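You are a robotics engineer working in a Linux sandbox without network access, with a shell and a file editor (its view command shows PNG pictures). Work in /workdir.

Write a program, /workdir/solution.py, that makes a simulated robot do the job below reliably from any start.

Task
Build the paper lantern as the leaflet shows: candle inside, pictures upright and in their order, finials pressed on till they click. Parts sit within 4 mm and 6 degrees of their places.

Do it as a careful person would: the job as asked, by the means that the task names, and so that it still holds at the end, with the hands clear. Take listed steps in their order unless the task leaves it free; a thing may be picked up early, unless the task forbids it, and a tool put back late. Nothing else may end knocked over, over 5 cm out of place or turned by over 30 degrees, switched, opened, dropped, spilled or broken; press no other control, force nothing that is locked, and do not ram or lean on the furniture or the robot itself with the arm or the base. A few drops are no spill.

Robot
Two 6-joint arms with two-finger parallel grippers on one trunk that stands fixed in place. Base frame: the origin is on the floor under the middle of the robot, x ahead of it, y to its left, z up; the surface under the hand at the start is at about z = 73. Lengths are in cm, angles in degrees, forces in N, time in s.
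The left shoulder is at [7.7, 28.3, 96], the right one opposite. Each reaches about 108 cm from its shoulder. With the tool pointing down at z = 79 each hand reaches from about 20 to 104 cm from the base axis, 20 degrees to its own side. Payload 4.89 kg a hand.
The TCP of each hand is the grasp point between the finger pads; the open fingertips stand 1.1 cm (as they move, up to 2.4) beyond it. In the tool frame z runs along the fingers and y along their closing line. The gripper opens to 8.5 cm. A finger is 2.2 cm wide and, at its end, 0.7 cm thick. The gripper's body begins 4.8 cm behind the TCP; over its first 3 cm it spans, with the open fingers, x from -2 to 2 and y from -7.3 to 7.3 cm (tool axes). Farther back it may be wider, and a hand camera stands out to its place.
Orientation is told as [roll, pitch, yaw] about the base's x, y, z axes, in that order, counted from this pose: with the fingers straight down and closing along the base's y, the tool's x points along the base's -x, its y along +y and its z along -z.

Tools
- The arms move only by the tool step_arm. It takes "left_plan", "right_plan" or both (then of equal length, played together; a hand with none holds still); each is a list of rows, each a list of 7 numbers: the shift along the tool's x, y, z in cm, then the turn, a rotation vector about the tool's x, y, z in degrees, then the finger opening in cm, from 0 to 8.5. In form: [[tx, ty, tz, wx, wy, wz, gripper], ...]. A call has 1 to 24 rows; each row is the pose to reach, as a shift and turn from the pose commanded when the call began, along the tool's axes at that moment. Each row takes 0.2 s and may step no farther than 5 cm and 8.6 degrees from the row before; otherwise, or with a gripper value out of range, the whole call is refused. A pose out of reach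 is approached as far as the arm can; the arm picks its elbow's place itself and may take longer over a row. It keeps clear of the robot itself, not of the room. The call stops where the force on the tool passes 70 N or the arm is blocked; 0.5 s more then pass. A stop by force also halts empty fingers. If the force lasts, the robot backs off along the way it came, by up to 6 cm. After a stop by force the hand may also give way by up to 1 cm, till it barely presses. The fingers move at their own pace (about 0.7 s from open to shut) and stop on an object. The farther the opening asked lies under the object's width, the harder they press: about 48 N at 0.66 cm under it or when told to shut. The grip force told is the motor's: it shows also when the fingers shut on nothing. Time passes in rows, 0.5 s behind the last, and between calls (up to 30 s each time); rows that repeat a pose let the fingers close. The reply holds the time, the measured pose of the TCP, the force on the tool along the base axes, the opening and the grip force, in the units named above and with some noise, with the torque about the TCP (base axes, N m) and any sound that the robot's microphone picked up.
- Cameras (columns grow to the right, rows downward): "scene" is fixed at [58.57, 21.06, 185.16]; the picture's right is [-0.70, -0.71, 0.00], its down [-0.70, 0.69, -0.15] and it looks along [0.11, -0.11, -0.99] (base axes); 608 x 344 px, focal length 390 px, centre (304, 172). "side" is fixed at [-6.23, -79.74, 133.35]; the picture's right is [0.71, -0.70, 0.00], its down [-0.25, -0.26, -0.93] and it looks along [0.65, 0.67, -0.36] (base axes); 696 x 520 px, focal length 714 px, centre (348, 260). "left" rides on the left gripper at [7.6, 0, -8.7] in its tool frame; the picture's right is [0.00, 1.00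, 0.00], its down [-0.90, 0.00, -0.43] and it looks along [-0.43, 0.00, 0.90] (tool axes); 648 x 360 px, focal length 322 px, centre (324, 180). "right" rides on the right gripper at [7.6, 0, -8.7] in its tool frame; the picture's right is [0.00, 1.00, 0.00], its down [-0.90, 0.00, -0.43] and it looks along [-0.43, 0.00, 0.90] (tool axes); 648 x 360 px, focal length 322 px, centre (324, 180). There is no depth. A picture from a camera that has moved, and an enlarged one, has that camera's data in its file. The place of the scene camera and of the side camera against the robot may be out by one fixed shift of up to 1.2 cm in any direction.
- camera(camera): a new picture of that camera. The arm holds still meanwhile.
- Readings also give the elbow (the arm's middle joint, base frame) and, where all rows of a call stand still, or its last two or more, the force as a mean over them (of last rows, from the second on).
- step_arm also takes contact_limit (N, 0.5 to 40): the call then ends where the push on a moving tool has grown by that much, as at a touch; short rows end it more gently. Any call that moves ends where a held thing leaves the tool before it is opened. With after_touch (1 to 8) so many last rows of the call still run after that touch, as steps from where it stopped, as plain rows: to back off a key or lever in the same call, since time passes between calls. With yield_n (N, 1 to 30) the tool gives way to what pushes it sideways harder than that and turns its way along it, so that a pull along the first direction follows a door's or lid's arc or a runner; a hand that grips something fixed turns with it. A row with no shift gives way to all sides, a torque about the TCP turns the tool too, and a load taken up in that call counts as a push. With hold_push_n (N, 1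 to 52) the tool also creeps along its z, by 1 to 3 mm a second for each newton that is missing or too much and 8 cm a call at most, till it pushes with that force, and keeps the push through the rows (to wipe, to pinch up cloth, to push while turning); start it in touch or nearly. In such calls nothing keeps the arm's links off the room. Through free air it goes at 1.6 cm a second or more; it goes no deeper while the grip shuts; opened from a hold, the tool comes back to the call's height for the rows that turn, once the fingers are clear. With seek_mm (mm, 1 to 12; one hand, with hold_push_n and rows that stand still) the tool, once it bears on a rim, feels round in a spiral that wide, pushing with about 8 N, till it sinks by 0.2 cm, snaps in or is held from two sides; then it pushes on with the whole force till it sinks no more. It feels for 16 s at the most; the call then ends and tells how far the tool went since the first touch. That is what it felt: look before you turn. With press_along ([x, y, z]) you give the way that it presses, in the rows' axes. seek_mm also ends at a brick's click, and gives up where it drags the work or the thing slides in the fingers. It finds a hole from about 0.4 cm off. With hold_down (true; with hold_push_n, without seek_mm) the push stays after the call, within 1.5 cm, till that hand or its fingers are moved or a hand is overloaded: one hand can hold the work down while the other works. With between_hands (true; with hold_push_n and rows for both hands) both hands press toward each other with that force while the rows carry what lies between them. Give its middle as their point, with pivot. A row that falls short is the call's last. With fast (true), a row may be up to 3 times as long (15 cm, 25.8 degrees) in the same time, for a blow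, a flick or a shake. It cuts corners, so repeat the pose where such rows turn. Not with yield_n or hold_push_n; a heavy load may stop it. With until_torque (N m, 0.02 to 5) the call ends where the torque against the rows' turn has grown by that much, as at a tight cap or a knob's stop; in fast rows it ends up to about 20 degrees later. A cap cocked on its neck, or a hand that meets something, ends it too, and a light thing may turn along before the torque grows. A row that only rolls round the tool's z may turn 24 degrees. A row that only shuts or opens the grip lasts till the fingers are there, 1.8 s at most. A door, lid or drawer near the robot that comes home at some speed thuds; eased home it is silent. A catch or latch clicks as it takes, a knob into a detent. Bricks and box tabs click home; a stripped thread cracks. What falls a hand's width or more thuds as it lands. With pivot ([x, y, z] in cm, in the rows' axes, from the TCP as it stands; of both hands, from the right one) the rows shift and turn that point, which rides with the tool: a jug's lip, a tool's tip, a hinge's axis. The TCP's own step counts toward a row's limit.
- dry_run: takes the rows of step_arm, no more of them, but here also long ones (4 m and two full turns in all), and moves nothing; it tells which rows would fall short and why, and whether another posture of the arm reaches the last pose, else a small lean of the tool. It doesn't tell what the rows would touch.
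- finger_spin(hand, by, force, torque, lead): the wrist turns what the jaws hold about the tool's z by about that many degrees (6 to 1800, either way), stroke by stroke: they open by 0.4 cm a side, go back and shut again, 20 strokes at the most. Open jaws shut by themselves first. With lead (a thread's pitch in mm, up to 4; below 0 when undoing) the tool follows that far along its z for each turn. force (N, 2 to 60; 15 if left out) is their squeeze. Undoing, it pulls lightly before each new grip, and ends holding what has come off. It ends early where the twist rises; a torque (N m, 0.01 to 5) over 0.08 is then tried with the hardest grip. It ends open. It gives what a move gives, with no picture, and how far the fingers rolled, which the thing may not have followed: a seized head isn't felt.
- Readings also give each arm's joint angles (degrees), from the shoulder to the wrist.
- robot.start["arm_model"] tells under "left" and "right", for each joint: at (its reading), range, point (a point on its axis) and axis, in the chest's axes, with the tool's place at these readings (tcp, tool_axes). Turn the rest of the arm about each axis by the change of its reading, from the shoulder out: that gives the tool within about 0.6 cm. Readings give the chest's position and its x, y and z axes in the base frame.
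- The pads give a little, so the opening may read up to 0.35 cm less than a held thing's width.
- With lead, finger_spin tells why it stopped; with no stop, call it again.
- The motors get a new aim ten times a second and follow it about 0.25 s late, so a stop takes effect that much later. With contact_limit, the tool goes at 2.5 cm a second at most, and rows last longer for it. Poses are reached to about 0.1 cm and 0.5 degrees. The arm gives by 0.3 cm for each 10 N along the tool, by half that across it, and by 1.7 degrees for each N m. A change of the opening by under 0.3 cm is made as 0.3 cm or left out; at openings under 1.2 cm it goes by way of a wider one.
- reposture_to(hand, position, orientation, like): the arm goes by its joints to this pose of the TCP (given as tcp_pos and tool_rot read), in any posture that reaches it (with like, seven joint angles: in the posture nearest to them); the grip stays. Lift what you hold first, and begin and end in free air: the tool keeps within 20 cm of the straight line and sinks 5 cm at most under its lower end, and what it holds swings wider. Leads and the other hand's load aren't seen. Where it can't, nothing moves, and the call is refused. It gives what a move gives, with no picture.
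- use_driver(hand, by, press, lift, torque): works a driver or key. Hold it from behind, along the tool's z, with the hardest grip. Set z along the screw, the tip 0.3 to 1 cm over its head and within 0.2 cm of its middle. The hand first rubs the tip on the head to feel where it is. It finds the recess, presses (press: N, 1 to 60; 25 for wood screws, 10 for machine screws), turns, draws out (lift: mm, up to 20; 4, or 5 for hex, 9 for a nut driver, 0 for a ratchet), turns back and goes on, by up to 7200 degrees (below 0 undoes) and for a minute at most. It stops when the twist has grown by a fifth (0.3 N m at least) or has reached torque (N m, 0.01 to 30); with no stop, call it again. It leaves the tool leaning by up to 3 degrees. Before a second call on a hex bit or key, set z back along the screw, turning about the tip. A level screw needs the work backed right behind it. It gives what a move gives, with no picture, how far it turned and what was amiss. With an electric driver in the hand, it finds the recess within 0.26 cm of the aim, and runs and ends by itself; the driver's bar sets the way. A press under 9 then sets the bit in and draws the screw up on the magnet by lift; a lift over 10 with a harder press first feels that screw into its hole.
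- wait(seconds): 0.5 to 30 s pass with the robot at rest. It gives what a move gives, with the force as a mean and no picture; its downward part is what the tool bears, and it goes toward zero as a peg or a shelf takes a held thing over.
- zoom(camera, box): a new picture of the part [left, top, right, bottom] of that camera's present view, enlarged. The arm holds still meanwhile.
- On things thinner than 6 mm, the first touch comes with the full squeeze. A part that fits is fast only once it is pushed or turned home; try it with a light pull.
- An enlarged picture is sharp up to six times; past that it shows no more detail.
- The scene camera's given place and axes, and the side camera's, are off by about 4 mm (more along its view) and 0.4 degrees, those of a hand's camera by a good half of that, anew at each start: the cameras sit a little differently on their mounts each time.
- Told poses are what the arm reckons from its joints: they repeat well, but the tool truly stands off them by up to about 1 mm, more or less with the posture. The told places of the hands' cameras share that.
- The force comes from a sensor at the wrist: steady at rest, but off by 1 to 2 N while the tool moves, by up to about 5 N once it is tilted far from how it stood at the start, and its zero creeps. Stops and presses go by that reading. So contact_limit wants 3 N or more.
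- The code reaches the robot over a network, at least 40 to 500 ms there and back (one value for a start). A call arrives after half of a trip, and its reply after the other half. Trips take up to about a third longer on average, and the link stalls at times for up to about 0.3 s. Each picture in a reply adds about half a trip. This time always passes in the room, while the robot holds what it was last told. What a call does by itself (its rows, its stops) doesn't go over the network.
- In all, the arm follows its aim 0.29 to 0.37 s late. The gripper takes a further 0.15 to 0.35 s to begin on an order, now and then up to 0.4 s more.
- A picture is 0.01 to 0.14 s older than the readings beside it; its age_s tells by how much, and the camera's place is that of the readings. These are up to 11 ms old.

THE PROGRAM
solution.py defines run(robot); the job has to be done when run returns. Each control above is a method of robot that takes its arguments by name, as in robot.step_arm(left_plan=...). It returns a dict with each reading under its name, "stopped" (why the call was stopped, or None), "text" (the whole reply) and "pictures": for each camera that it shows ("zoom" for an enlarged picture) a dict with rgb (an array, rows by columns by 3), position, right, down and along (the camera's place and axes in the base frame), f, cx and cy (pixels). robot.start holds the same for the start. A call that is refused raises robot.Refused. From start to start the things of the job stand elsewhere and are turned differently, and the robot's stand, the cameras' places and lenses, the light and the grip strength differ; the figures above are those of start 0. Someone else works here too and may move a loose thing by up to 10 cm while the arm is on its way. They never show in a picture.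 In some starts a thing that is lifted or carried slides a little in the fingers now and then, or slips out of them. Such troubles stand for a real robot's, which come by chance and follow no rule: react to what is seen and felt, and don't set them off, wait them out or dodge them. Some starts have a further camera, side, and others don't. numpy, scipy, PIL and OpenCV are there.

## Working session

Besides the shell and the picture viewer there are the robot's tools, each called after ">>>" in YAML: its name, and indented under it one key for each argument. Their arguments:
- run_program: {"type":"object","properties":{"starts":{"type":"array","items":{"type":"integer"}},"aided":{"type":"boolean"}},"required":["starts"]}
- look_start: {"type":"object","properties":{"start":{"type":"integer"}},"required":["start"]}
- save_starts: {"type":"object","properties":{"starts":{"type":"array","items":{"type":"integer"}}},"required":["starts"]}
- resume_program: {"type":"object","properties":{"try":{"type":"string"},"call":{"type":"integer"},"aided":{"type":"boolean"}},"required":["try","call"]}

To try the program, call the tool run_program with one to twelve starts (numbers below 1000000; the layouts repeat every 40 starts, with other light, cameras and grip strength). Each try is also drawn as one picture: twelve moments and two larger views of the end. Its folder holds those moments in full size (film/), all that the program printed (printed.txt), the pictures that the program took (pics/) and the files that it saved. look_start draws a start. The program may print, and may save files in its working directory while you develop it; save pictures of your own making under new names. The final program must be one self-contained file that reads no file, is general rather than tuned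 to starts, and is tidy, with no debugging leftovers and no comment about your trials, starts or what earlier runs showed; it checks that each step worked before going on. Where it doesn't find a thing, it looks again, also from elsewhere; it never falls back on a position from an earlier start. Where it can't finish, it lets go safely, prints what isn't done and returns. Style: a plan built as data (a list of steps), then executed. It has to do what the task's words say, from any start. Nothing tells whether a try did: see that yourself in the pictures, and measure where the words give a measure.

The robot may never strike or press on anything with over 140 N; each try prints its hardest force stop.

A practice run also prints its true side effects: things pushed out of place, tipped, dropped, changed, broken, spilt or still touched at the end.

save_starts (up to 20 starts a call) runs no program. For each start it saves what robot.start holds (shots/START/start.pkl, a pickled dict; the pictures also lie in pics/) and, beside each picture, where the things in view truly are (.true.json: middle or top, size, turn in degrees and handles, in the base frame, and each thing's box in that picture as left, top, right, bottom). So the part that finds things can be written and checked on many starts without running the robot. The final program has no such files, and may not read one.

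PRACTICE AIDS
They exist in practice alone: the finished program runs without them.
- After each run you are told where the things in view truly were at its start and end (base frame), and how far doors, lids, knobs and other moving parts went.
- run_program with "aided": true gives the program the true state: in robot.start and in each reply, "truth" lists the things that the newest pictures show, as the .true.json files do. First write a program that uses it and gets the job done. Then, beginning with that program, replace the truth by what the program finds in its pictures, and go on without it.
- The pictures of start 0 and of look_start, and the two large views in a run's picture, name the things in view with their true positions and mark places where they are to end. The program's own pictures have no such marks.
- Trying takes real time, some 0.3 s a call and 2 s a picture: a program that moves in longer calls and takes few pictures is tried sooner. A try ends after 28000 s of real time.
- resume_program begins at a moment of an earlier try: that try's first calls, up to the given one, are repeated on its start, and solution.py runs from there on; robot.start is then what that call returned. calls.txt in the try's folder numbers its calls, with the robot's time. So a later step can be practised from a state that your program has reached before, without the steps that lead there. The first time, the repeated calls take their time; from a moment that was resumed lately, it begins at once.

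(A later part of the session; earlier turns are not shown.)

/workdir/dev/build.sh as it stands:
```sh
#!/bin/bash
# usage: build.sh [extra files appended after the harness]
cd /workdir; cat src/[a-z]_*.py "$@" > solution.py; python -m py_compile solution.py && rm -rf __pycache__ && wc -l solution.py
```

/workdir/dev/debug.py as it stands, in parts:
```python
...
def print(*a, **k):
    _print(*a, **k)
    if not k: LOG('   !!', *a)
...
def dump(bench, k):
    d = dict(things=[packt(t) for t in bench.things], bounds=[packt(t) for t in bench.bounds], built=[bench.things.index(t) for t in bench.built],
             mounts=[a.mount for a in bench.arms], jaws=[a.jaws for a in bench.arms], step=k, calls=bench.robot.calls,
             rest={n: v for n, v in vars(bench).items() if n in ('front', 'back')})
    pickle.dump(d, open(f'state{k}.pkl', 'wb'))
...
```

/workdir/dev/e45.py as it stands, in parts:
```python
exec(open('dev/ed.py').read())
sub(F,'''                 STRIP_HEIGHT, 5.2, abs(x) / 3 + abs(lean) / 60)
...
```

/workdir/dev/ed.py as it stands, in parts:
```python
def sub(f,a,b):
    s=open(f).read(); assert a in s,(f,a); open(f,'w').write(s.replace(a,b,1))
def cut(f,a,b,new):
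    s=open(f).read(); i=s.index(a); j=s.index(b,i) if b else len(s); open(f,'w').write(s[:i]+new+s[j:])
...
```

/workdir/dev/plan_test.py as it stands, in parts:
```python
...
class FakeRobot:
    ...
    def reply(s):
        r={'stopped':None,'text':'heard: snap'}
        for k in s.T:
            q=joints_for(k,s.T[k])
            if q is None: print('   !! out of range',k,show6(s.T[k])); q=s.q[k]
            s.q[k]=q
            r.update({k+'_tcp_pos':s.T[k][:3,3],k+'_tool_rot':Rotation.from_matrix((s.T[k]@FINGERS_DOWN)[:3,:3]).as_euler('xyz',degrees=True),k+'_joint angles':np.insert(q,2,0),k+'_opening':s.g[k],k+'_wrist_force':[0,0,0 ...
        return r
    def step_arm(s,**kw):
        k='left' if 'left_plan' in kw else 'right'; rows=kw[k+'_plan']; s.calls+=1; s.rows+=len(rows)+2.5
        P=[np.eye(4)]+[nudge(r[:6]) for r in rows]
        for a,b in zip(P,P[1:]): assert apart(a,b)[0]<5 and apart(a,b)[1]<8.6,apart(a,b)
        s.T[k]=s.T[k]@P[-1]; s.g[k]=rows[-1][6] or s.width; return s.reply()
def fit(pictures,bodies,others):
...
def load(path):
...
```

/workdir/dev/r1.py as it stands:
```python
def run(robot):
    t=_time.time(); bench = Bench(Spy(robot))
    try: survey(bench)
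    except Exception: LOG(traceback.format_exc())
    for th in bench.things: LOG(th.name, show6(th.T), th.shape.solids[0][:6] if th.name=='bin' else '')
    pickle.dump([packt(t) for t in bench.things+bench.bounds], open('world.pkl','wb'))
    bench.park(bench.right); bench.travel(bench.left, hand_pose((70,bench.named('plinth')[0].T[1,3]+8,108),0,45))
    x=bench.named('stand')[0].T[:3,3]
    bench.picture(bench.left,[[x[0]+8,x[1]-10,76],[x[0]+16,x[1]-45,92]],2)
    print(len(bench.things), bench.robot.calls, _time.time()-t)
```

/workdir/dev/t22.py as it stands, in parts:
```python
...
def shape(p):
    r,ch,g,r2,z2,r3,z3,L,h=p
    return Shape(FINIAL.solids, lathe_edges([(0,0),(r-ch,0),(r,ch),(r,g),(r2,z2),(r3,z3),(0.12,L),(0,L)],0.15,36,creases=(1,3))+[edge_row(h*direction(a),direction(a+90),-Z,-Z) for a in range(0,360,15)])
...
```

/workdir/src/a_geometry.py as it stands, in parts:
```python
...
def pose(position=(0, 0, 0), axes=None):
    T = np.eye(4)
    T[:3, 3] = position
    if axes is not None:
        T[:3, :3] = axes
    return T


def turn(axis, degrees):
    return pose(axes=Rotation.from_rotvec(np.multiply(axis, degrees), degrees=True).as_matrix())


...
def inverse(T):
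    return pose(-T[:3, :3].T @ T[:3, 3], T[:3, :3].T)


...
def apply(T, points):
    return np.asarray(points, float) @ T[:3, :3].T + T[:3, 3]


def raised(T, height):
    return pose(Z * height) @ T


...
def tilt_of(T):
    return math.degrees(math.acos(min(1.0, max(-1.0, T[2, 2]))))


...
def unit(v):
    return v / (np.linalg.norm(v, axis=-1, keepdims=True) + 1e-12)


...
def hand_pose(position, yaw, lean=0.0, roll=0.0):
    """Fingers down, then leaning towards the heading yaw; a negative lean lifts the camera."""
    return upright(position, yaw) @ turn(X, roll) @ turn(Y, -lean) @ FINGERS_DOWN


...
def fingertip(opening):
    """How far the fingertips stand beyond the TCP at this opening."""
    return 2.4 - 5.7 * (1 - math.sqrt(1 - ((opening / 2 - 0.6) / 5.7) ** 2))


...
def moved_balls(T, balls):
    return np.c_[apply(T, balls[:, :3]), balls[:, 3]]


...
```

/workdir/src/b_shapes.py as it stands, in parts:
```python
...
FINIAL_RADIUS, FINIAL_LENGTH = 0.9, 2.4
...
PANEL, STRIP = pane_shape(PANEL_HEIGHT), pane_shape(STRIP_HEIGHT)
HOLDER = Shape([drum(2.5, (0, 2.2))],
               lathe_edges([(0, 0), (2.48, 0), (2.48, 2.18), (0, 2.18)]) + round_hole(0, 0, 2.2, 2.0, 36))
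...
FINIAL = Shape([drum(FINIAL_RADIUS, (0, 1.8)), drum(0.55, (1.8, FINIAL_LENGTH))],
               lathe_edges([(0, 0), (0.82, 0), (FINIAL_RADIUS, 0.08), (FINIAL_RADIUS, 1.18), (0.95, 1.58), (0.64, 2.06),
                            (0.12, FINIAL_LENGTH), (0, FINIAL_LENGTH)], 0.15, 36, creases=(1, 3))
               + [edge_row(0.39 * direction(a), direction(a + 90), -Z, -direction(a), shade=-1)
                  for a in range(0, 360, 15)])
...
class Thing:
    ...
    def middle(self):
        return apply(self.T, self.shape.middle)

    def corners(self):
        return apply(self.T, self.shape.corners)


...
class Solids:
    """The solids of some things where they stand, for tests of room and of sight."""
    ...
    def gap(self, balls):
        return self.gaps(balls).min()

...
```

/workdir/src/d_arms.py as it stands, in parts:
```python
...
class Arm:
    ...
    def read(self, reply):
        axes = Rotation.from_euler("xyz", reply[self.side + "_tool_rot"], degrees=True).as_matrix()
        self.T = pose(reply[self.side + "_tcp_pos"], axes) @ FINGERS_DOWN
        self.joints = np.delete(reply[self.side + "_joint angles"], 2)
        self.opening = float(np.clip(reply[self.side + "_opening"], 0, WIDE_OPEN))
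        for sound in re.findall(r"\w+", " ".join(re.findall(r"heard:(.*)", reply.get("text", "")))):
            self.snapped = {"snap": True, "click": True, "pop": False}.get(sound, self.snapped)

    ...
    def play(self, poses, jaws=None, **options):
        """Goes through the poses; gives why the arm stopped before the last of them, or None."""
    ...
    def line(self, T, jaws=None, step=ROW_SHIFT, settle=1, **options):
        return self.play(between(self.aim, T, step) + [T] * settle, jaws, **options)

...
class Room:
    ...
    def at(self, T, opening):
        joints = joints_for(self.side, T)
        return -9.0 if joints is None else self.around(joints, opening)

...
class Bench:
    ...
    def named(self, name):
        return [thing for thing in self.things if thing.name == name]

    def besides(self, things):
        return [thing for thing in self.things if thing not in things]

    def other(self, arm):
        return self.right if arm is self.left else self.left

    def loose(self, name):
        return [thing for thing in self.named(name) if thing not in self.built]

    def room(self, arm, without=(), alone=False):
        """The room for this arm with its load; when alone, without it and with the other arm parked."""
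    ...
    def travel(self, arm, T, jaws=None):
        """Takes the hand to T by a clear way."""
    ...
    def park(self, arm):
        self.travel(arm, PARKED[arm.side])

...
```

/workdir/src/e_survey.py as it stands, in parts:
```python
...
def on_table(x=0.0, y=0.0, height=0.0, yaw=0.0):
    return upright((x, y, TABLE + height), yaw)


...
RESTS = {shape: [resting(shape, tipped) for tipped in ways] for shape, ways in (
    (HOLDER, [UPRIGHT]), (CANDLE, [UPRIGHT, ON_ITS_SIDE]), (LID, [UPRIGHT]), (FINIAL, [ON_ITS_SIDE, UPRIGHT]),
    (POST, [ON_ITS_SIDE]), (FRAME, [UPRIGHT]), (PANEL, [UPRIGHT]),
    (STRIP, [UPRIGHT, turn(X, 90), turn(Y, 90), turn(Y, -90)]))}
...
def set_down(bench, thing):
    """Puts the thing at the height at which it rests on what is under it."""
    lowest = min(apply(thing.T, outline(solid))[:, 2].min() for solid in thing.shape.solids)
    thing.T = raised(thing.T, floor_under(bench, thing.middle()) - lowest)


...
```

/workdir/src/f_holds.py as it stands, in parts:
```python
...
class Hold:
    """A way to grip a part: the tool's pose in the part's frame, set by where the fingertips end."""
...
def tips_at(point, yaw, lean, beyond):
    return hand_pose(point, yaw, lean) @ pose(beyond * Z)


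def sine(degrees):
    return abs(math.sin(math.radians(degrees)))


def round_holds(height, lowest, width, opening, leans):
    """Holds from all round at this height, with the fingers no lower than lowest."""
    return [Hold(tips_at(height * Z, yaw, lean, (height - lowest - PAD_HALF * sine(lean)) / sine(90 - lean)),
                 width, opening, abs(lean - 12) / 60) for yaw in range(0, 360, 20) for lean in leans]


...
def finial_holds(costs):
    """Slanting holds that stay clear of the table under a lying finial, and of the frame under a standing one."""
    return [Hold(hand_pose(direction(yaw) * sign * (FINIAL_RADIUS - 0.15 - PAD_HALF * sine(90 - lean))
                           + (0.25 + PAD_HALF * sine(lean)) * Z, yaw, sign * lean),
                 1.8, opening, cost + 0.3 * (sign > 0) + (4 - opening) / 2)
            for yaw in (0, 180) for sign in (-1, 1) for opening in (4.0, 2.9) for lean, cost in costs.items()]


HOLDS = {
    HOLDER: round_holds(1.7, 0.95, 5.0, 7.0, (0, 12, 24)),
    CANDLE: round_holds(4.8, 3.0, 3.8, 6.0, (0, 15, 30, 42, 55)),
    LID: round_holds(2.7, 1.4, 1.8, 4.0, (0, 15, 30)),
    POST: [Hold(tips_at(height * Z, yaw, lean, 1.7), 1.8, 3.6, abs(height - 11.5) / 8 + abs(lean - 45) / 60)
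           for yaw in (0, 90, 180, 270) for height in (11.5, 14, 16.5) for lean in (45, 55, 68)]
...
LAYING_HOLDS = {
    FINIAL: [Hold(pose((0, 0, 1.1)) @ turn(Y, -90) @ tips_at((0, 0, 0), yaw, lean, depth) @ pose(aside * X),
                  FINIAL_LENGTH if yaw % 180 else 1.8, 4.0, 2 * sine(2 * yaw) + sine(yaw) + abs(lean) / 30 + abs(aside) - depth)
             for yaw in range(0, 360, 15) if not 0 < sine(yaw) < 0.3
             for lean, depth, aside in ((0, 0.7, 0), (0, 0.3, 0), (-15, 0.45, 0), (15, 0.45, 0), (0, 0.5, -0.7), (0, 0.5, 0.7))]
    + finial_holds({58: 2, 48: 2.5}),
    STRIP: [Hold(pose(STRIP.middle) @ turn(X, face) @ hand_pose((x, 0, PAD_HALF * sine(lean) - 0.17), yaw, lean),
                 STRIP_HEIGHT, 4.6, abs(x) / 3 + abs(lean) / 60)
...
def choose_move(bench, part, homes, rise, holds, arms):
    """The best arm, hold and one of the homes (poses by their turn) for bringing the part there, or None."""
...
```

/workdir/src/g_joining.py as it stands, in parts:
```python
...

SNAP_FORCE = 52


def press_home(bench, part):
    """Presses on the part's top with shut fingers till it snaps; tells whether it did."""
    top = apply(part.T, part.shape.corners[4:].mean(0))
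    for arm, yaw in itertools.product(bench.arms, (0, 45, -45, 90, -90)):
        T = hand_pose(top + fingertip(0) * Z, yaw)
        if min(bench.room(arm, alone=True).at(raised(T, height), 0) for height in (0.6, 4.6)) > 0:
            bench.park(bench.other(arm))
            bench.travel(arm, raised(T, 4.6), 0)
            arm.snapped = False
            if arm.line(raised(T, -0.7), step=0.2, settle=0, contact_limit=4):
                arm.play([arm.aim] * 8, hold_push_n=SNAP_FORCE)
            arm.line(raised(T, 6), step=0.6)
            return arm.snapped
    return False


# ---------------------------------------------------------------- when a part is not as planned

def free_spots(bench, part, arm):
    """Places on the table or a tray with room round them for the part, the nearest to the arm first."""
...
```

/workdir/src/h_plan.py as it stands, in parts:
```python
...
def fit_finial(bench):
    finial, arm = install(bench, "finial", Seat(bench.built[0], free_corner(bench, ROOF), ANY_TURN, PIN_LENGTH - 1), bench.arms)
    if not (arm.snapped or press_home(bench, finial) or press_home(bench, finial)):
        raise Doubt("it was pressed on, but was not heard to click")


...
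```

View /workdir/dev/a.png

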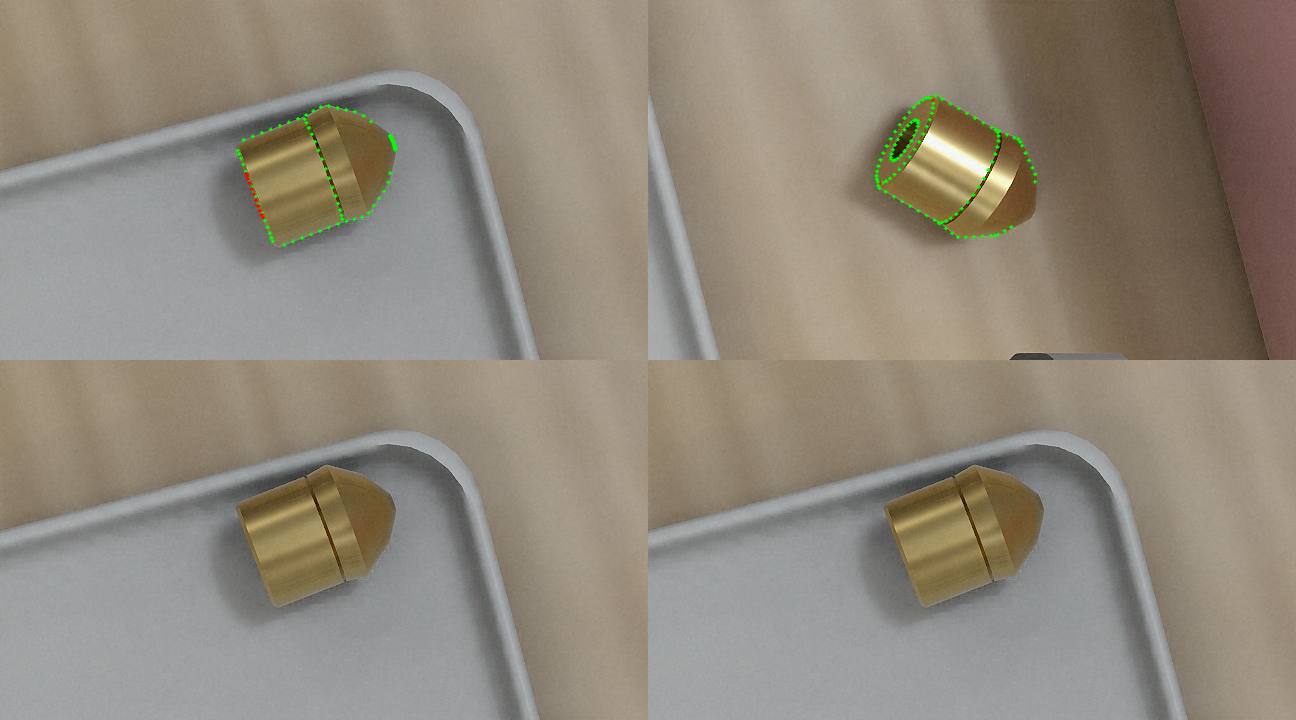

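```bash
cd /workdir && cat src/a_geometry.py | sed -n 1,196p
```

```text
"""Builds the paper lantern of the leaflet with two arms.

One hand carries each part while the other hand's camera watches it, so that the part and
its seat are measured together just before they are joined.  Lengths are cm, angles degrees.
"""
import collections
import functools
import itertools
import math
import re

import cv2
import numpy as np
from scipy.ndimage import gaussian_filter1d, maximum_filter
from scipy.spatial.transform import Rotation

X, Y, Z = np.eye(3)


# ---------------------------------------------------------------- poses

def pose(position=(0, 0, 0), axes=None):
    T = np.eye(4)
    T[:3, 3] = position
    if axes is not None:
        T[:3, :3] = axes
    return T


def turn(axis, degrees):
    return pose(axes=Rotation.from_rotvec(np.multiply(axis, degrees), degrees=True).as_matrix())


def upright(position, yaw=0.0):
    return pose(position) @ turn(Z, yaw)


def nudge(six):
    """A small motion: three shifts, then a rotation vector."""
    return pose(six[:3], Rotation.from_rotvec(six[3:], degrees=True).as_matrix())


def inverse(T):
    return pose(-T[:3, :3].T @ T[:3, 3], T[:3, :3].T)


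def rigid(T):
    """The pose without the rounding errors that its axes have gathered."""
    left, _, right = np.linalg.svd(T[:3, :3])
    return pose(T[:3, 3], left @ right)


def difference(A, B):
    """The six numbers of the motion from A to B, in A's axes."""
    D = inverse(A) @ B
    return np.r_[D[:3, 3], Rotation.from_matrix(D[:3, :3]).as_rotvec(degrees=True)]


def apart(A, B):
    six = difference(A, B)
    return np.linalg.norm(six[:3]), np.linalg.norm(six[3:])


def apply(T, points):
    return np.asarray(points, float) @ T[:3, :3].T + T[:3, 3]


def raised(T, height):
    return pose(Z * height) @ T


def yaw_of(T):
    return math.degrees(math.atan2(T[1, 0], T[0, 0]))


def tilt_of(T):
    return math.degrees(math.acos(min(1.0, max(-1.0, T[2, 2]))))


def lies(T):
    return 10 < tilt_of(T) < 170


def unit(v):
    return v / (np.linalg.norm(v, axis=-1, keepdims=True) + 1e-12)


def direction(degrees):
    return np.array([math.cos(math.radians(degrees)), math.sin(math.radians(degrees)), 0.0])


FINGERS_DOWN = pose(axes=np.diag([-1.0, 1.0, -1.0]))


def hand_pose(position, yaw, lean=0.0, roll=0.0):
    """Fingers down, then leaning towards the heading yaw; a negative lean lifts the camera."""
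    return upright(position, yaw) @ turn(X, roll) @ turn(Y, -lean) @ FINGERS_DOWN


# ---------------------------------------------------------------- the arms' build

SHOULDER = np.array([6.0, 42.0, 96.0])
UPPER_ARM, FOREARM, SIDE_STEP, WRIST, HAND = 42.5, 39.2, 13.4, 10.0, 24.2
JOINT_RANGE = np.array([[-120, 120], [-60, 105], [14, 150], [10, 255], [22, 158], [-171, 171]], float)
MIRROR = {"left": np.eye(4), "right": np.diag([1.0, -1.0, 1.0, 1.0])}
CAMERA_SINE = 0.43
CAMERA_COSINE = math.sqrt(1 - CAMERA_SINE ** 2)
CAMERA = pose([7.6, 0, -8.7], np.array([[0, 1, 0], [-CAMERA_COSINE, 0, -CAMERA_SINE],
                                        [-CAMERA_SINE, 0, CAMERA_COSINE]]).T)
VIEW_SIZE, VIEW_FOCAL = np.array([648.0, 360.0]), 321.5


def cross(a, b):
    return np.array([a[1] * b[2] - a[2] * b[1], a[2] * b[0] - a[0] * b[2], a[0] * b[1] - a[1] * b[0]])


def forward(side, joints):
    """The tool's pose and the arm's links as balls (x, y, z, radius)."""
    q = np.radians(joints)
    out = np.array([math.cos(q[0]), -math.sin(q[0]), 0.0])
    across = cross(Z, out)

    def ray(angle):
        return Z * math.cos(angle) + out * math.sin(angle)

    bend = q[1] + q[2] - q[3] + math.pi / 2
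    link = ray(bend)
    along = ray(bend + math.pi / 2) * math.sin(q[4]) - across * math.cos(q[4])
    elbow = SHOULDER + UPPER_ARM * ray(q[1])
    first = elbow + FOREARM * ray(q[1] + q[2])
    second = first - SIDE_STEP * across
    third = second + WRIST * link
    x = -link * math.cos(q[5]) + cross(along, link) * math.sin(q[5])
    T = pose(third + HAND * along, np.array([x, cross(along, x), along]).T)
    balls = [(*(elbow + (first - elbow) * s), 5.0) for s in np.linspace(0, 1, 8)]
    balls += [(*(SHOULDER + (elbow - SHOULDER) * s - 13.7 * across), 7.0) for s in (0.5, 0.75, 1.0)]
    balls += [(*p, 4.8) for p in (first + 1.5 * across, (first + second) / 2, second, second - 2 * link,
                                  (second + third) / 2, third, third - 2 * along)]
    M = MIRROR[side]
    return M @ T @ M, np.array(balls) @ M


def joints_for(side, T):
    """The elbow-up joint angles that reach T with some room to spare, or None."""
    T = MIRROR[side] @ T @ MIRROR[side]
    x, along = T[:3, 0], T[:3, 2]
    third = T[:3, 3] - HAND * along - SHOULDER
    spread = math.hypot(third[0], third[1])
    if spread < SIDE_STEP + 1:
        return None
    heading = math.atan2(third[1], third[0]) + math.asin(SIDE_STEP / spread)
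    out = np.array([math.cos(heading), math.sin(heading), 0.0])
    bend = math.atan2(-along[2], along @ out)
    link = Z * math.cos(bend) + out * math.sin(bend)
    first = third - WRIST * link
    reach, rise = first @ out, first[2]
    cosine = (reach ** 2 + rise ** 2 - UPPER_ARM ** 2 - FOREARM ** 2) / (2 * UPPER_ARM * FOREARM)
    if abs(cosine) > 1:
        return None
    elbow = math.acos(cosine)
    lift = math.atan2(reach, rise) - math.atan2(FOREARM * math.sin(elbow), UPPER_ARM + FOREARM * cosine)
    q = np.degrees([-heading, lift, elbow, lift + elbow + math.pi / 2 - bend,
                    math.acos(min(1.0, max(-1.0, -along @ cross(Z, out)))),
                    math.atan2(x @ cross(along, link), -x @ link)])
    return q if np.all((q >= JOINT_RANGE[:, 0]) & (q <= JOINT_RANGE[:, 1])) else None


def fingertip(opening):
    """How far the fingertips stand beyond the TCP at this opening."""
    return 2.4 - 5.7 * (1 - math.sqrt(1 - ((opening / 2 - 0.6) / 5.7) ** 2))


@functools.lru_cache(64)
def hand_balls(opening):
    """The gripper and its camera as balls in the tool's frame."""
    half, tip = opening / 2, fingertip(opening)
    balls = [(8.3, 0, -9.8, 2.0), (5.4, 0, -11.3, 1.0), (-3.9, 0, -9.6, 1.9)]
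    balls += [(0, 0, z, 3.9) for z in (-11.5, -14.5, -17.5, -20.5)]
    balls += [(2.5 * math.cos(a), 2.5 * math.sin(a), -9.2, 1.4) for a in np.arange(8) * math.pi / 4]
    balls += [(0, y, -6.8, 2.1) for y in (-2, 0, 2)]
    for s in (-1, 1):
        balls += [(x, s * (half + 0.35), tip - 0.35, 0.35) for x in (-0.72, 0, 0.72)]
        balls += [(x, s * (half + 0.55), tip - z, 0.55) for x in (-0.55, 0.55) for z in (1.3, 2.2, 3.1)]
        knuckle, elbow = np.array([half + 1.5, tip - 4.9]), np.array([5.3 + 0.1 * half, -7.2 - 0.2 * half])
        balls += [(0, s * y, z, 1.35) for y, z in np.linspace(knuckle, elbow, 4)]
        balls += [(x, s * y, z, 0.7) for x in (-1.25, 1.25)
                  for y, z in np.linspace([half + 0.7, tip - 4.6], [1.6, -6.5], 3)]
    return np.array(balls)


def moved_balls(T, balls):
    return np.c_[apply(T, balls[:, :3]), balls[:, 3]]


def ball_gap(a, b):
    return (np.linalg.norm(a[:, None, :3] - b[None, :, :3], axis=2) - a[:, 3:] - b[:, 3]).min()
```

```bash
cd /workdir && cat src/b_shapes.py
```

```text
# ---------------------------------------------------------------- shapes

def block(x, y, z):
    """A solid between three pairs of bounds: middle, half sizes, corner radius."""
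    low, high = np.array([x, y, z], float).T
    return [*(low + high) / 2, *(high - low) / 2, 0.0]


def drum(radius, z):
    return [0, 0, (z[0] + z[1]) / 2, radius, radius, (z[1] - z[0]) / 2, radius]


def outline(solid, grow=0.0):
    """Points whose hull is the solid."""
    if solid[6]:
        around = [(solid[6] + grow) * direction(angle) for angle in range(0, 360, 20)]
    else:
        around = [(x * (solid[3] + grow), y * (solid[4] + grow), 0) for x in (-1, 1) for y in (-1, 1)]
    return np.vstack([np.add(around, solid[:3] + side * (solid[5] + grow) * Z) for side in (-1, 1)])


def edge_row(point, tangent, face, other_face, smooth=False, shade=0):
    """A point of an edge between two faces; shade is -1 where it is darker beyond the first."""
    return [*point, *tangent, *face, *other_face, float(smooth), shade]


def spaced(half, spacing):
    count = max(1, round(2 * half / spacing))
    return (np.arange(count) + 0.5) / count * 2 * half - half


def block_edges(solid, spacing=0.5, keep=lambda point, axis: True):
    middle, half, axes, rows = np.array(solid[:3]), solid[3:6], np.eye(3), []
    for k in range(3):
        i, j = (k + 1) % 3, (k + 2) % 3
        for a, b, s in itertools.product((-1, 1), (-1, 1), spaced(half[k], spacing)):
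            point = middle + a * half[i] * axes[i] + b * half[j] * axes[j] + s * axes[k]
            if keep(point, k):
                rows.append(edge_row(point, axes[k], a * axes[i], b * axes[j]))
    return rows


def lathe_edges(profile, spacing=0.3, facets=48, creases=()):
    """The edges of a turned body; the profile runs upward over its outside as (radius, height)."""
    profile, rows, step = np.array(profile, float), [], 360 / facets
    runs = np.diff(profile, axis=0)
    normals = unit(np.c_[runs[:, 1], -runs[:, 0]])

    def spun(pair, angle):
        return pair[0] * direction(angle) + pair[1] * Z

    for angle in np.arange(facets) * step:
        for k, (run, normal) in enumerate(zip(runs, normals)):
            if k and profile[k, 0] > 0:
                rows.append(edge_row(spun(profile[k], angle), direction(angle + 90), spun(normals[k - 1], angle),
                                     spun(normal, angle), smooth=k not in creases))
            if run[1] > 0.2:
                rows += [edge_row(spun(profile[k] + run / 2 + s * unit(run), angle), spun(unit(run), angle),
                                  spun(normal, angle - step / 2), spun(normal, angle + step / 2), smooth=True)
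                         for s in spaced(np.linalg.norm(run) / 2, spacing)]
    return rows


def round_hole(x, y, z, radius, count, shade=0):
    return [edge_row(np.array([x, y, z]) + radius * direction(a), direction(a + 90), Z, -direction(a), shade=shade)
            for a in np.arange(count) * 360 / count]


def square_hole(x, y, z, half):
    return [edge_row(np.array([x, y, z]) + half * (direction(a) + s * direction(a + 90)), direction(a + 90),
                     Z, -direction(a), shade=-1) for a in (0, 90, 180, 270) for s in (-0.6, -0.2, 0.2, 0.6)]


class Shape:
    """A body's solids, which block hands and sight, and the edges that a camera can see of it."""

    def __init__(self, solids, edges=()):
        self.solids = np.array(solids, float)
        self.edges = np.array(edges, float).reshape(-1, 14)
        low = (self.solids[:, :3] - self.solids[:, 3:6]).min(0)
        high = (self.solids[:, :3] + self.solids[:, 3:6]).max(0)
        self.middle = (low + high) / 2
        self.corners = outline(np.array(block(*zip(low, high))))

    def balls(self):
        """Balls that cover the body while it is carried."""
        rows = []
        for solid in self.solids:
            radius = max(0.8, min(solid[3:6]))
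            spans = [np.linspace(-max(h - radius, 0), max(h - radius, 0), max(1, math.ceil(h / radius - 0.01)))
                     for h in solid[3:6]]
            rows += [(*(solid[:3] + p), radius) for p in itertools.product(*spans)]
        return np.array(rows)


PITCH, DECK, TENON, POST_TOP, PIN_TOP = 5.5, 3.0, 1.8, 18.8, 21.0
PIN_LENGTH, RIM = PIN_TOP - POST_TOP, DECK + POST_TOP - TENON
PANEL_HEIGHT, STRIP_HEIGHT, ROOF = 13.4, 3.4, RIM + 1
CORNERS = [(PITCH, PITCH), (-PITCH, PITCH), (-PITCH, -PITCH), (PITCH, -PITCH)]


def plinth_shape():
    foot, body = block((-8, 8), (-8, 8), (0, 1.2)), block((-7.5, 7.5), (-7.5, 7.5), (1.2, DECK))
    edges = block_edges(foot, 1.6, lambda p, k: p[2] > 1.1) + block_edges(body, 1.0, lambda p, k: p[2] > DECK - 0.1)
    return Shape([foot, body, drum(3.0, (DECK, DECK + 0.7))],
                 edges + [row for x, y in CORNERS for row in square_hole(x, y, DECK, 0.635)])


def post_shape():
    ribs = [block(x, y, (TENON, POST_TOP)) for x in ((-0.9, -0.31), (0.31, 0.9)) for y in ((-0.9, -0.31), (0.31, 0.9))]
    tenon = block((-0.625, 0.625), (-0.625, 0.625), (0.1, TENON))
    edges = block_edges(tenon, 0.3, lambda p, k: k == 2)
    edges += [edge_row(0.52 * direction(a) + s * direction(a + 90), direction(a + 90), unit(direction(a) - Z), -Z, True)
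              for a in (0, 90, 180, 270) for s in (-0.3, 0, 0.3)]
    for rib in ribs:
        edges += block_edges(rib, 0.8, lambda p, k: k == 2 and max(abs(p[:2])) > 0.8)
        edges += block_edges(rib, 0.3, lambda p, k: k < 2 and (p[2] > TENON + 1 or max(abs(p[:2])) > 0.8))
    edges += lathe_edges([(0.39, POST_TOP), (0.39, PIN_TOP - 0.2), (0.27, PIN_TOP), (0, PIN_TOP)], 0.3, 16, creases=(2,))
    core, pin = block((-0.4, 0.4), (-0.4, 0.4), (TENON, POST_TOP)), drum(0.39, (POST_TOP, PIN_TOP))
    return Shape(ribs + [core, tenon, pin], edges)


def pane_shape(height):
    body = block((-5, 5), (-0.25, 0.25), (0, height))
    return Shape([body], block_edges(body, 0.5, lambda p, k: k != 1) + block_edges(body, 0.17, lambda p, k: k == 1))


def frame_shape():
    body = block((-7.5, 7.5), (-7.5, 7.5), (0, 1))
    return Shape([body], block_edges(body, 0.8) + round_hole(0, 0, 1, 3.5, 32)
                 + [row for x, y in CORNERS for row in round_hole(x, y, 1, 0.43, 10, shade=-1)])


def tray_shape(x, y, extras):
    """A tray with a low rim between these bounds, and what is fixed in it."""
    rims = [block(x, (v - 0.3, v + 0.3), (0, 1)) for v in y] + [block((v - 0.3, v + 0.3), y, (0, 1)) for v in x]
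    edges = block_edges(block(x, y, (0, 0.9)), 2.0, lambda p, k: p[2] > 0.8)
    return Shape([block(x, y, (0, TRAY_FLOOR))] + rims + extras, edges)


TABLE, TRAY_FLOOR = 73.0, 0.4
FINIAL_RADIUS, FINIAL_LENGTH = 0.9, 2.4
LID_PLUG, LID_TOP, KNOB_TOP = 0.6, 0.9, 3.6
PLINTH, POST, FRAME = plinth_shape(), post_shape(), frame_shape()
PANEL, STRIP = pane_shape(PANEL_HEIGHT), pane_shape(STRIP_HEIGHT)
HOLDER = Shape([drum(2.5, (0, 2.2))],
               lathe_edges([(0, 0), (2.48, 0), (2.48, 2.18), (0, 2.18)]) + round_hole(0, 0, 2.2, 2.0, 36))
CANDLE = Shape([drum(1.9, (0, 6.0)), drum(0.35, (6.0, 8.0))],
               lathe_edges([(0, 0), (1.9, 0), (1.9, 5.85), (1.75, 6.0), (0, 6.0)], creases=(2,)))
FINIAL = Shape([drum(FINIAL_RADIUS, (0, 1.8)), drum(0.55, (1.8, FINIAL_LENGTH))],
               lathe_edges([(0, 0), (0.82, 0), (FINIAL_RADIUS, 0.08), (FINIAL_RADIUS, 1.18), (0.95, 1.58), (0.64, 2.06),
                            (0.12, FINIAL_LENGTH), (0, FINIAL_LENGTH)], 0.15, 36, creases=(1, 3))
               + [edge_row(0.39 * direction(a), direction(a + 90), -Z, -direction(a), shade=-1)
                  for a in range(0, 360, 15)])
LID = Shape([drum(3.4, (0, LID_PLUG)), drum(4.1, (LID_PLUG, LID_TOP)), drum(0.9, (2.0, KNOB_TOP))],
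            lathe_edges([(0, LID_PLUG), (4.1, LID_PLUG), (4.1, LID_TOP), (0, LID_TOP)], creases=(2,))
            + lathe_edges([(0.9, 2.0), (0.9, 3.2), (0.6, KNOB_TOP), (0, KNOB_TOP)], 0.3, 24, creases=(2,)))
STAND = tray_shape((-28.45, 3.4), (-13.38, 13.38), [block((-1.7, 1.7), (-11, 11), (TRAY_FLOOR, 2.3))])
RACK = tray_shape((-2.7, 29.8), (-19.6, 7.0),
                  [block((-1.3, 13.3), (y - 0.9, y + 0.9), (TRAY_FLOOR, top))
                   for y, top in ((3.35, 3.4), (-3.35, 3.4), (-9.45, 2.0), (-16.15, 2.0))]
                  + [block((17.2, 26.0), (y - 0.45, y + 0.45), (TRAY_FLOOR, 1.4)) for y in (-7.4, -15.6)])


class Thing:
    def __init__(self, name, shape, T):
        self.name, self.shape, self.T = name, shape, T

    def middle(self):
        return apply(self.T, self.shape.middle)

    def corners(self):
        return apply(self.T, self.shape.corners)


def placed(things, motion):
    return [Thing(thing.name, thing.shape, motion @ thing.T) for thing in things]


class Solids:
    """The solids of some things where they stand, for tests of room and of sight."""

    def __init__(self, things):
        rows = [(inverse(t.T @ pose(s[:3])), s[3:6], s[6]) for t in things for s in t.shape.solids]
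        self.into = np.array([r[0] for r in rows]).reshape(-1, 4, 4)
        self.half = np.array([r[1] for r in rows]).reshape(-1, 1, 3)
        self.radius = np.array([r[2] for r in rows]).reshape(-1, 1)

    def local(self, points):
        return points @ self.into[:, :3, :3].transpose(0, 2, 1) + self.into[:, None, :3, 3]

    def gaps(self, balls):
        """For each ball, its distance from the nearest solid."""
        over = np.abs(self.local(balls[:, :3])) - self.half
        x, y, z = over[..., 0] + self.radius, over[..., 1] + self.radius, over[..., 2]
        flat = np.hypot(np.maximum(x, 0), np.maximum(y, 0)) + np.minimum(np.maximum(x, y), 0) - self.radius
        distance = np.hypot(np.maximum(flat, 0), np.maximum(z, 0)) + np.minimum(np.maximum(flat, z), 0)
        return distance.min(0, initial=99.0) - balls[:, 3]

    def gap(self, balls):
        return self.gaps(balls).min()

    def hide(self, points, eye, grow=0.0):
        """For each point, whether a solid stands between it and the eye."""
        start = self.local(points)
        run = self.local(eye[None]) - start
        run[np.abs(run) < 1e-9] = 1e-9
        half = self.half + grow - 0.3 * self.radius[..., None] * (X + Y) * (grow < 0)
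        a, b = (-half - start) / run, (half - start) / run
        enter, leave = np.minimum(a, b).max(2), np.maximum(a, b).min(2)
        return ((enter < leave) & (leave > 0) & (enter < 1)).any(0)


def balls_hide(balls, points, eye, grow=0.15):
    balls = balls[np.linalg.norm(balls[:, :3] - eye, axis=1) > balls[:, 3] + 1.0]
    run = points - eye
    length = np.linalg.norm(run, axis=1, keepdims=True)
    centres = balls[:, :3] - eye
    along = run / length @ centres.T
    nearest = np.clip(along, 0, length)
    return ((centres ** 2).sum(1) - 2 * along * nearest + nearest ** 2 < (balls[:, 3] + grow) ** 2).any(1)
```

```bash
cd /workdir && grep -n "roll" src/*.py; grep -n "RESTS" -A6 src/e_survey.py | head -40; cat > dev/t3.py <<'E'
import sys
sys.argv=['x']
exec(open('/workdir/dev/plan_test.py').read())
b,k=load('runs/024_start141/state19.pkl')
f=b.loose('finial'); b.things.remove(f[1]); part=f[0]; st=b.named('stand')[0]
rng=np.random.default_rng(1)
surf=np.array([[*p,0] for p in FINIAL.edges[:,:3]])
cases=[]
while len(cases)<150:
    lying=rng.uniform()<0.8
    # near a rim or corner, inside or outside
    x=rng.choice([rng.uniform(-31,-25.5),rng.uniform(-28,3),rng.uniform(-4.5,-1)],p=[.55,.3,.15]); y=rng.choice([rng.uniform(10.5,16),rng.uniform(-16,-10.5),rng.uniform(-13,13)],p=[.35,.35,.3])
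    part.T=on_table(*apply(st.T,(x,y,0))[:2])@turn(Z,rng.uniform(0,360))@RESTS[FINIAL][0 if lying else 1]
    set_down(b,part)
    if part.T[2,3]>74.4: continue
    S=Solids(b.besides([part])); pts=moved_balls(part.T,surf); pts=pts[pts[:,2]>pts[:,2].min()+0.15]
    g=S.gap(pts)
    near=S.gap(np.array([[*part.middle()[:2],73.95,0]]))
    if g>-0.12 and g<0.14 and part.middle()[0]>b.front+1: cases.append(part.T)
pickle.dump(cases,open('dev/cases.pkl','wb'))
def cover(holds):
    bad=[]
    for T in cases:
        part.T=T
        if not choose_move(b,part,{0:T},4,holds,b.arms): bad.append(np.round(np.r_[apply(inverse(st.T),part.middle()),math.degrees(math.atan2(T[1,2],T[0,2])),tilt_of(T)],1))
    return bad
bad=cover(HOLDS[FINIAL]+LAYING_HOLDS[FINIAL]); print(len(bad)); print(np.array(bad))
E
python dev/t3.py
```

```text
src/a_geometry.py:95:def hand_pose(position, yaw, lean=0.0, roll=0.0):
src/a_geometry.py:97:    return upright(position, yaw) @ turn(X, roll) @ turn(Y, -lean) @ FINGERS_DOWN
22:RESTS = {shape: [resting(shape, tipped) for tipped in ways] for shape, ways in (
23-    (HOLDER, [UPRIGHT]), (CANDLE, [UPRIGHT, ON_ITS_SIDE]), (LID, [UPRIGHT]), (FINIAL, [ON_ITS_SIDE, UPRIGHT]),
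24-    (POST, [ON_ITS_SIDE]), (FRAME, [UPRIGHT]), (PANEL, [UPRIGHT]),
25-    (STRIP, [UPRIGHT, turn(X, 90), turn(Y, 90), turn(Y, -90)]))}
26-LARGE = {
27-    "plinth": ([Thing("plinth", PLINTH, on_table())], np.arange(-45, 45, 3)),
28-    "stand": ([Thing("stand", STAND, on_table())] + [Thing("post", POST, on_table(0, y, 0.5)) for y in (-9, -3, 3, 9)],
--
197:        for rest in RESTS[shape][:rest_count]:
198-            alike, yaws = [part for part in wanted if part.shape is shape], headings(shape, rest)
199-            model = [Thing("sought", shape, on_table(height=level) @ rest)]
200-            for place, merit in likely_places(pictures[-2:], model, known, area, yaws, 0.2, len(alike) + 3) if alike else ():
201-                guess = placed(model, place)[0]
202-                room = Solids(known).gap(np.array([[*guess.middle()[:2], TABLE + level + 1.4, 0]]))
203-                T = confirm(bench, arm, guess, yaws) if alike and merit > 0.12 and room > 0.5 else None
--
217:            pictures[-4:], part.shape, bench.things + clutter, RESTS[part.shape],
218-            (area[0], area[2], TABLE), (area[1], area[3], TABLE + 23))]
219-        bodies = [Body([guess], pose(guess.middle()), (1, 1, 1, 6, 6, 6), (0.4, 0.4, 0.4, 3, 3, 3)) for guess in guesses]
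220-        for body in bodies:
221-            fit(pictures[-4:], [body], bench.things)
222-        body, close_ups = max(bodies, key=lambda body: (body.agreement - 0.5) * body.in_view), []
223-        body.accept()
13
[[ -25.6   12.2    1.3   -4.2   90. ]
 [ -12.6  -12.2    1.6    0.     0. ]
 [ -26.9   12.1    1.6    0.     0. ]
 [  -2.4   14.5    1.2    0.     0. ]
 [  -3.1   11.9    1.3   83.4   90. ]
 [ -25.9   14.5    1.2    0.     0. ]
 [ -29.6  -12.9    1.2    0.     0. ]
 [ -26.9  -12.1    1.3 -127.2   90. ]
 [  -5.3  -14.6    1.2    0.     0. ]
 [ -29.6  -14.     1.2    0.     0. ]
 [ -27.3   12.3    1.6    0.     0. ]
 [  -3.3  -12.1    1.3   -7.    90. ]
 [ -23.4  -12.2    1.6    0.     0. ]]
```

```bash
cd /workdir && cat dev/ed.py && cat > /tmp/e1.py <<'E'
exec(open('dev/ed.py').read())
sub(F,'''HOLDS = {
    HOLDER:''','''def lying_finial_holds():
    """Holds from above, across or end to end; the narrow, shallow and rolled ones serve beside a rim."""
    kinds = ((0, 0, 0.7, 0), (0, 0, 0.3, 0), (-15, 0, 0.45, 0), (15, 0, 0.45, 0), (0, 0, 0.5, -0.7), (0, 0, 0.5, 0.7),
             (0, -12, 0.35, 0), (0, 12, 0.35, 0), (0, 0, 0.18, 0))
    return [Hold(pose(1.1 * Z) @ turn(Y, -90) @ hand_pose((0, 0, 0), yaw, lean, roll) @ pose((aside, 0, depth)),
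                 FINIAL_LENGTH if yaw % 180 else 1.8, opening,
                 2 * sine(2 * yaw) + sine(yaw) + abs(lean + roll) / 30 + abs(aside) - depth + 2 * (depth < 0.3) + 4 - opening)
            for yaw in range(0, 360, 15) if not 0 < sine(yaw) < 0.3 for lean, roll, depth, aside in kinds for opening in (4.0, 3.0)]


HOLDS = {
    HOLDER:''')
cut(F,'''    FINIAL: [Hold(pose((0, 0, 1.1))''','''    STRIP: [Hold(pose(STRIP.middle)''','''    FINIAL: lying_finial_holds() + finial_holds({58: 2, 48: 2.5}) + round_holds(1.6, 1.1, 1.8, 4.0, (0,)),
''')
E
python /tmp/e1.py && sed -n 32,80p src/f_holds.py && python dev/t3.py
```

```text
def sub(f,a,b):
    s=open(f).read(); assert a in s,(f,a); open(f,'w').write(s.replace(a,b,1))
def cut(f,a,b,new):
    s=open(f).read(); i=s.index(a); j=s.index(b,i) if b else len(s); open(f,'w').write(s[:i]+new+s[j:])
A,B,C,D,E,F,G,H=['/workdir/src/'+n for n in 'a_geometry.py b_shapes.py c_vision.py d_arms.py e_survey.py f_holds.py g_joining.py h_plan.py'.split()]


def pane_holds(height, kinds):
    """Holds on the faces from the top edge; a kind is a depth, an opening and a cost."""
    return [Hold(tips_at((x, 0, height - 0.3), yaw, lean, depth), 0.5, opening, cost + abs(lean) / 50 + abs(x) / 6)
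            for x in (0, -1.2, 1.2, -2.4, 2.4) for yaw in (0, 180) for lean in (0, -12, 12, -24, 24, -34, 34)
            for depth, opening, cost in kinds]


def finial_holds(costs):
    """Slanting holds that stay clear of the table under a lying finial, and of the frame under a standing one."""
    return [Hold(hand_pose(direction(yaw) * sign * (FINIAL_RADIUS - 0.15 - PAD_HALF * sine(90 - lean))
                           + (0.25 + PAD_HALF * sine(lean)) * Z, yaw, sign * lean),
                 1.8, opening, cost + 0.3 * (sign > 0) + (4 - opening) / 2)
            for yaw in (0, 180) for sign in (-1, 1) for opening in (4.0, 2.9) for lean, cost in costs.items()]


def lying_finial_holds():
    """Holds from above, across or end to end; the narrow, shallow and rolled ones serve beside a rim."""
    kinds = ((0, 0, 0.7, 0), (0, 0, 0.3, 0), (-15, 0, 0.45, 0), (15, 0, 0.45, 0), (0, 0, 0.5, -0.7), (0, 0, 0.5, 0.7),
             (0, -12, 0.35, 0), (0, 12, 0.35, 0), (0, 0, 0.18, 0))
    return [Hold(pose(1.1 * Z) @ turn(Y, -90) @ hand_pose((0, 0, 0), yaw, lean, roll) @ pose((aside, 0, depth)),
                 FINIAL_LENGTH if yaw % 180 else 1.8, opening,
                 2 * sine(2 * yaw) + sine(yaw) + abs(lean + roll) / 30 + abs(aside) - depth + 2 * (depth < 0.3) + 4 - opening)
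            for yaw in range(0, 360, 15) if not 0 < sine(yaw) < 0.3 for lean, roll, depth, aside in kinds for opening in (4.0, 3.0)]


HOLDS = {
    HOLDER: round_holds(1.7, 0.95, 5.0, 7.0, (0, 12, 24)),
    CANDLE: round_holds(4.8, 3.0, 3.8, 6.0, (0, 15, 30, 42, 55)),
    LID: round_holds(2.7, 1.4, 1.8, 4.0, (0, 15, 30)),
    POST: [Hold(tips_at(height * Z, yaw, lean, 1.7), 1.8, 3.6, abs(height - 11.5) / 8 + abs(lean - 45) / 60)
           for yaw in (0, 90, 180, 270) for height in (11.5, 14, 16.5) for lean in (45, 55, 68)]
    + [Hold(tips_at(height * Z, yaw, lean, (0.75 - PAD_HALF * sine(90 - lean)) / sine(lean)), 1.8, 4.2, 3 + abs(height - 11) / 4)
       for yaw in (0, 90, 180, 270) for height in (11, 14) for lean in (55, 70, -55, -70)],
    PANEL: pane_holds(PANEL_HEIGHT, [(2.5, 2.2, 0), (1.5, 2.2, 1.5)]),
    STRIP: pane_holds(STRIP_HEIGHT, [(2.4, 2.2, 0), (2.2, 1.4, 0.3), (1.25, 2.2, 2.5)]),
    FRAME: [Hold(turn(Z, side) @ tips_at((0, 5.42, 0.5), yaw, lean, (depth - PAD_HALF * sine(lean)) / sine(90 - lean)),
                 4.15, 6.0, abs(lean) / 20 + 3 * (1.2 - depth))
            for side in (0, 90, 180, 270) for yaw in (0, 180) for lean in (0, -12, 12) for depth in (1.2, 0.4)],
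    FINIAL: finial_holds({86: 0, 79: 0.3, 72: 0.9, 66: 1.8}),
}
LAYING_HOLDS = {
    FINIAL: lying_finial_holds() + finial_holds({58: 2, 48: 2.5}) + round_holds(1.6, 1.1, 1.8, 4.0, (0,)),
    STRIP: [Hold(pose(STRIP.middle) @ turn(X, face) @ hand_pose((x, 0, PAD_HALF * sine(lean) - 0.17), yaw, lean),
                 STRIP_HEIGHT, 4.6, abs(x) / 3 + abs(lean) / 60)
            for face in (90, -90) for yaw in (0, 180) for lean in (0, 35, -35, 48, -48) for x in (0, -2.5, 2.5)],
}

0
[]
```

```bash
cd /workdir && cat > /tmp/e2.py <<'E'
exec(open('dev/ed.py').read())
cut(G,'def press_home','''

# ---------------------------------------------------------------- when a part is not as planned''','''def press_home(bench, part):
    """Presses on the part's top with shut fingers, as upright as the reach allows; tells whether it snapped."""
    top = apply(part.T, part.shape.corners[4:].mean(0))
    for lean, arm, yaw in itertools.product((0, 8, 16, 24, 32), bench.arms, (0, 45, -45, 90, -90)):
        T = tips_at(top, yaw, lean, -fingertip(0))
        if min(bench.room(arm, alone=True).at(raised(T, height), 0) for height in (0.6, 4.6)) > 0:
            bench.park(bench.other(arm))
            bench.travel(arm, raised(T, 4.6), 0)
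            arm.snapped = False
            if arm.line(raised(T, -0.7), step=0.2, settle=0, contact_limit=4):
                arm.play([arm.aim] * 8, hold_push_n=SNAP_FORCE, press_along=unit(-T[2, :3] * ARM_GIVE).tolist())
            arm.line(raised(T, 6), step=0.6)
            return arm.snapped
    return False
''')
sub(G,'SNAP_FORCE = 52\n','SNAP_FORCE = 52\nARM_GIVE = np.array([0.5, 0.5, 1.0])  # how much the arm yields to a force along each of the tool\'s axes\n')
sub(H,'"it was pressed on, but was not heard to click"','"it sits on its pin, but has not clicked"')
sub('dev/plan_test.py',"r={'stopped':None,'text':'heard: snap'}","r={'stopped':None,'text':''}")
sub('dev/plan_test.py',"s.g[k]=rows[-1][6] or s.width; return s.reply()","""s.g[k]=rows[-1][6] or s.width; r=s.reply()
        if sys._getframe(3).f_code.co_name=='press_home' and kw.get('contact_limit'): r['stopped']='touch'
        if 'hold_push_n' in kw: r['text']='heard: snap'; COSTS.append(f"P{180-tilt_of(s.T[k]):.0f}{k[0]}")
        return r""")
E
python /tmp/e2.py && cat dev/res.py && timeout 570 python dev/plan_test.py runs/024_start145/state17.pkl runs/024_start141/state19.pkl runs/024_start13[4-9]/state17.pkl runs/023_start*/state17.pkl
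```

```text
RESUME = '/workdir/runs/020_start117/state18.pkl'
def _lostfirst(bench):
    part = min(bench.loose('finial'), key=lambda f: np.linalg.norm(f.middle()[:2] - (64.3, 33.1)))
    rest = part.T
    part.T = pose((78, 13, 96))
    bench.left.jaws = 2.5
    find_again(bench, part, rest); print('found', show6(part.T))
    fit_finial(bench)
PLAN[18] = ('finial 2', _lostfirst, ())
024_start145 [ 79.26 -11.87 -23.91] l2.6 P0r LAY(3s) l2.2 P8r LAY(6s) l1.7 P0r LAY(5s) l1.5 P0l l0.3 302s cpu 19s
024_start141 [69.41  3.63 -8.18] LAY(4s) l1.7 P0l LAY(4s) l1.6 P0l l0.2 168s cpu 11s
024_start134 [ 74.    -0.82 -13.91] l2.2 P0r l2.4 P0l l2.1 P0l LAY(5s) l1.7 P0l l0.2 243s cpu 11s
024_start135 [69.12  4.31 -8.67] l3.1 P0l l2.5 P0l LAY(5s) l1.7 P0l LAY(5s) l1.5 P0l l0.2 262s cpu 16s
024_start136 [69.24 -0.85 75.89] l2.8 P0l l2.3 P0l l2.7 P0l l1.5 P0l l0.2 214s cpu 7s
024_start137 [69.24  5.43 -8.34] l3.1 P0l l2.4 P0l l2.1 P0l l3.0 P0l l0.2 214s cpu 6s
024_start138 [74.14  9.51 -7.8 ] l2.4 P0l l2.4 P0l l2.6 P0l l2.9 P0l l0.2 221s cpu 6s
024_start139 [69.04 -6.33 74.05] l3.6 P0r l2.2 P0l l1.8 P0l l3.4 P0l l0.2 218s cpu 6s
023_start122 [69.33 10.98 -5.01] l3.1 P0l l2.1 P0l l2.0 P0l LAY(4s) l1.6 P0l l0.2 245s cpu 10s
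023_start123 [ 69.23  -0.12 -10.88] l3.4 P0l l2.2 P0l l2.1 P0l LAY(4s) l1.7 P0l l0.2 245s cpu 10s
023_start124 [ 74.05   8.6  -10.11] l2.5 P0l l2.5 P0l l2.1 P0l LAY(4s) l1.7 P0l l0.2 245s cpu 10s
023_start125 [69.86  7.82 -7.41] l3.2 P0l l2.4 P0l LAY(5s) l1.8 P0l LAY(4s) l1.6 P0l l0.2 263s cpu 15s
023_start126 [69.11 16.25 -2.32] l2.9 P0l l2.1 P0l l2.0 P0l l3.2 P0l l0.2 217s cpu 7s
023_start127 [ 69.16  -5.43 -14.69] l3.3 P0r LAY(4s) l2.2 P0l LAY(4s) l1.7 P0l LAY(5s) l1.6 P0l l0.2 294s cpu 19s
023_start128 [ 79.1   -4.73 -17.71] l2.6 P0r l2.8 P16l LAY(5s) l1.6 P0l LAY(4s) l1.6 P0l l0.2 261s cpu 14s
023_start129 [69.29  4.28 -8.81] l3.3 P0l l2.4 P0l LAY(5s) l1.7 P0l LAY(4s) l1.6 P0l l0.2 258s cpu 14s
023_start130 [ 69.31 -14.96 -20.3 ] r2.6 P0r LAY(5s) l2.1 P0r LAY(7s) l1.6 P0l LAY(5s) l1.5 P0l l0.2 299s cpu 22s
023_start131 [ 69.25  -1.76 -12.3 ] l3.1 P0l l2.4 P0l l2.2 P0l LAY(4s) l1.6 P0l l0.2 245s cpu 10s
023_start132 [ 69.06 -14.54 -21.38] l2.9 P0r l2.3 P0r l2.2 P0l l2.5 P0l l0.3 229s cpu 6s
023_start133 [74.02 16.75 -4.  ] l2.5 P0l l2.2 P0l LAY(4s) l1.8 P0l LAY(4s) l1.6 P0l l0.2 276s cpu 13s
```

```bash
cd /workdir && echo "RESUME = '/workdir/runs/024_start145/state18.pkl'; STOP = 19" > dev/r1.py && dev/build.sh dev/debug.py dev/r1.py; grep "^== 18\|^== 19" runs/023_start128/log.txt runs/024_start145/log.txt runs/024_start141/log.txt
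```

```text
2277 solution.py
runs/023_start128/log.txt:== 18 finial 2 call 448 t=947 real=1371
runs/023_start128/log.txt:== 19 finial 3 call 492 t=1025 real=1495
runs/024_start145/log.txt:== 18 finial 2 call 454 t=892 real=1299
runs/024_start145/log.txt:== 19 finial 3 call 492 t=967 real=1397
runs/024_start141/log.txt:== 18 finial 2 call 463 t=913 real=1364
runs/024_start141/log.txt:== 19 finial 3 call 489 t=969 real=1447
```

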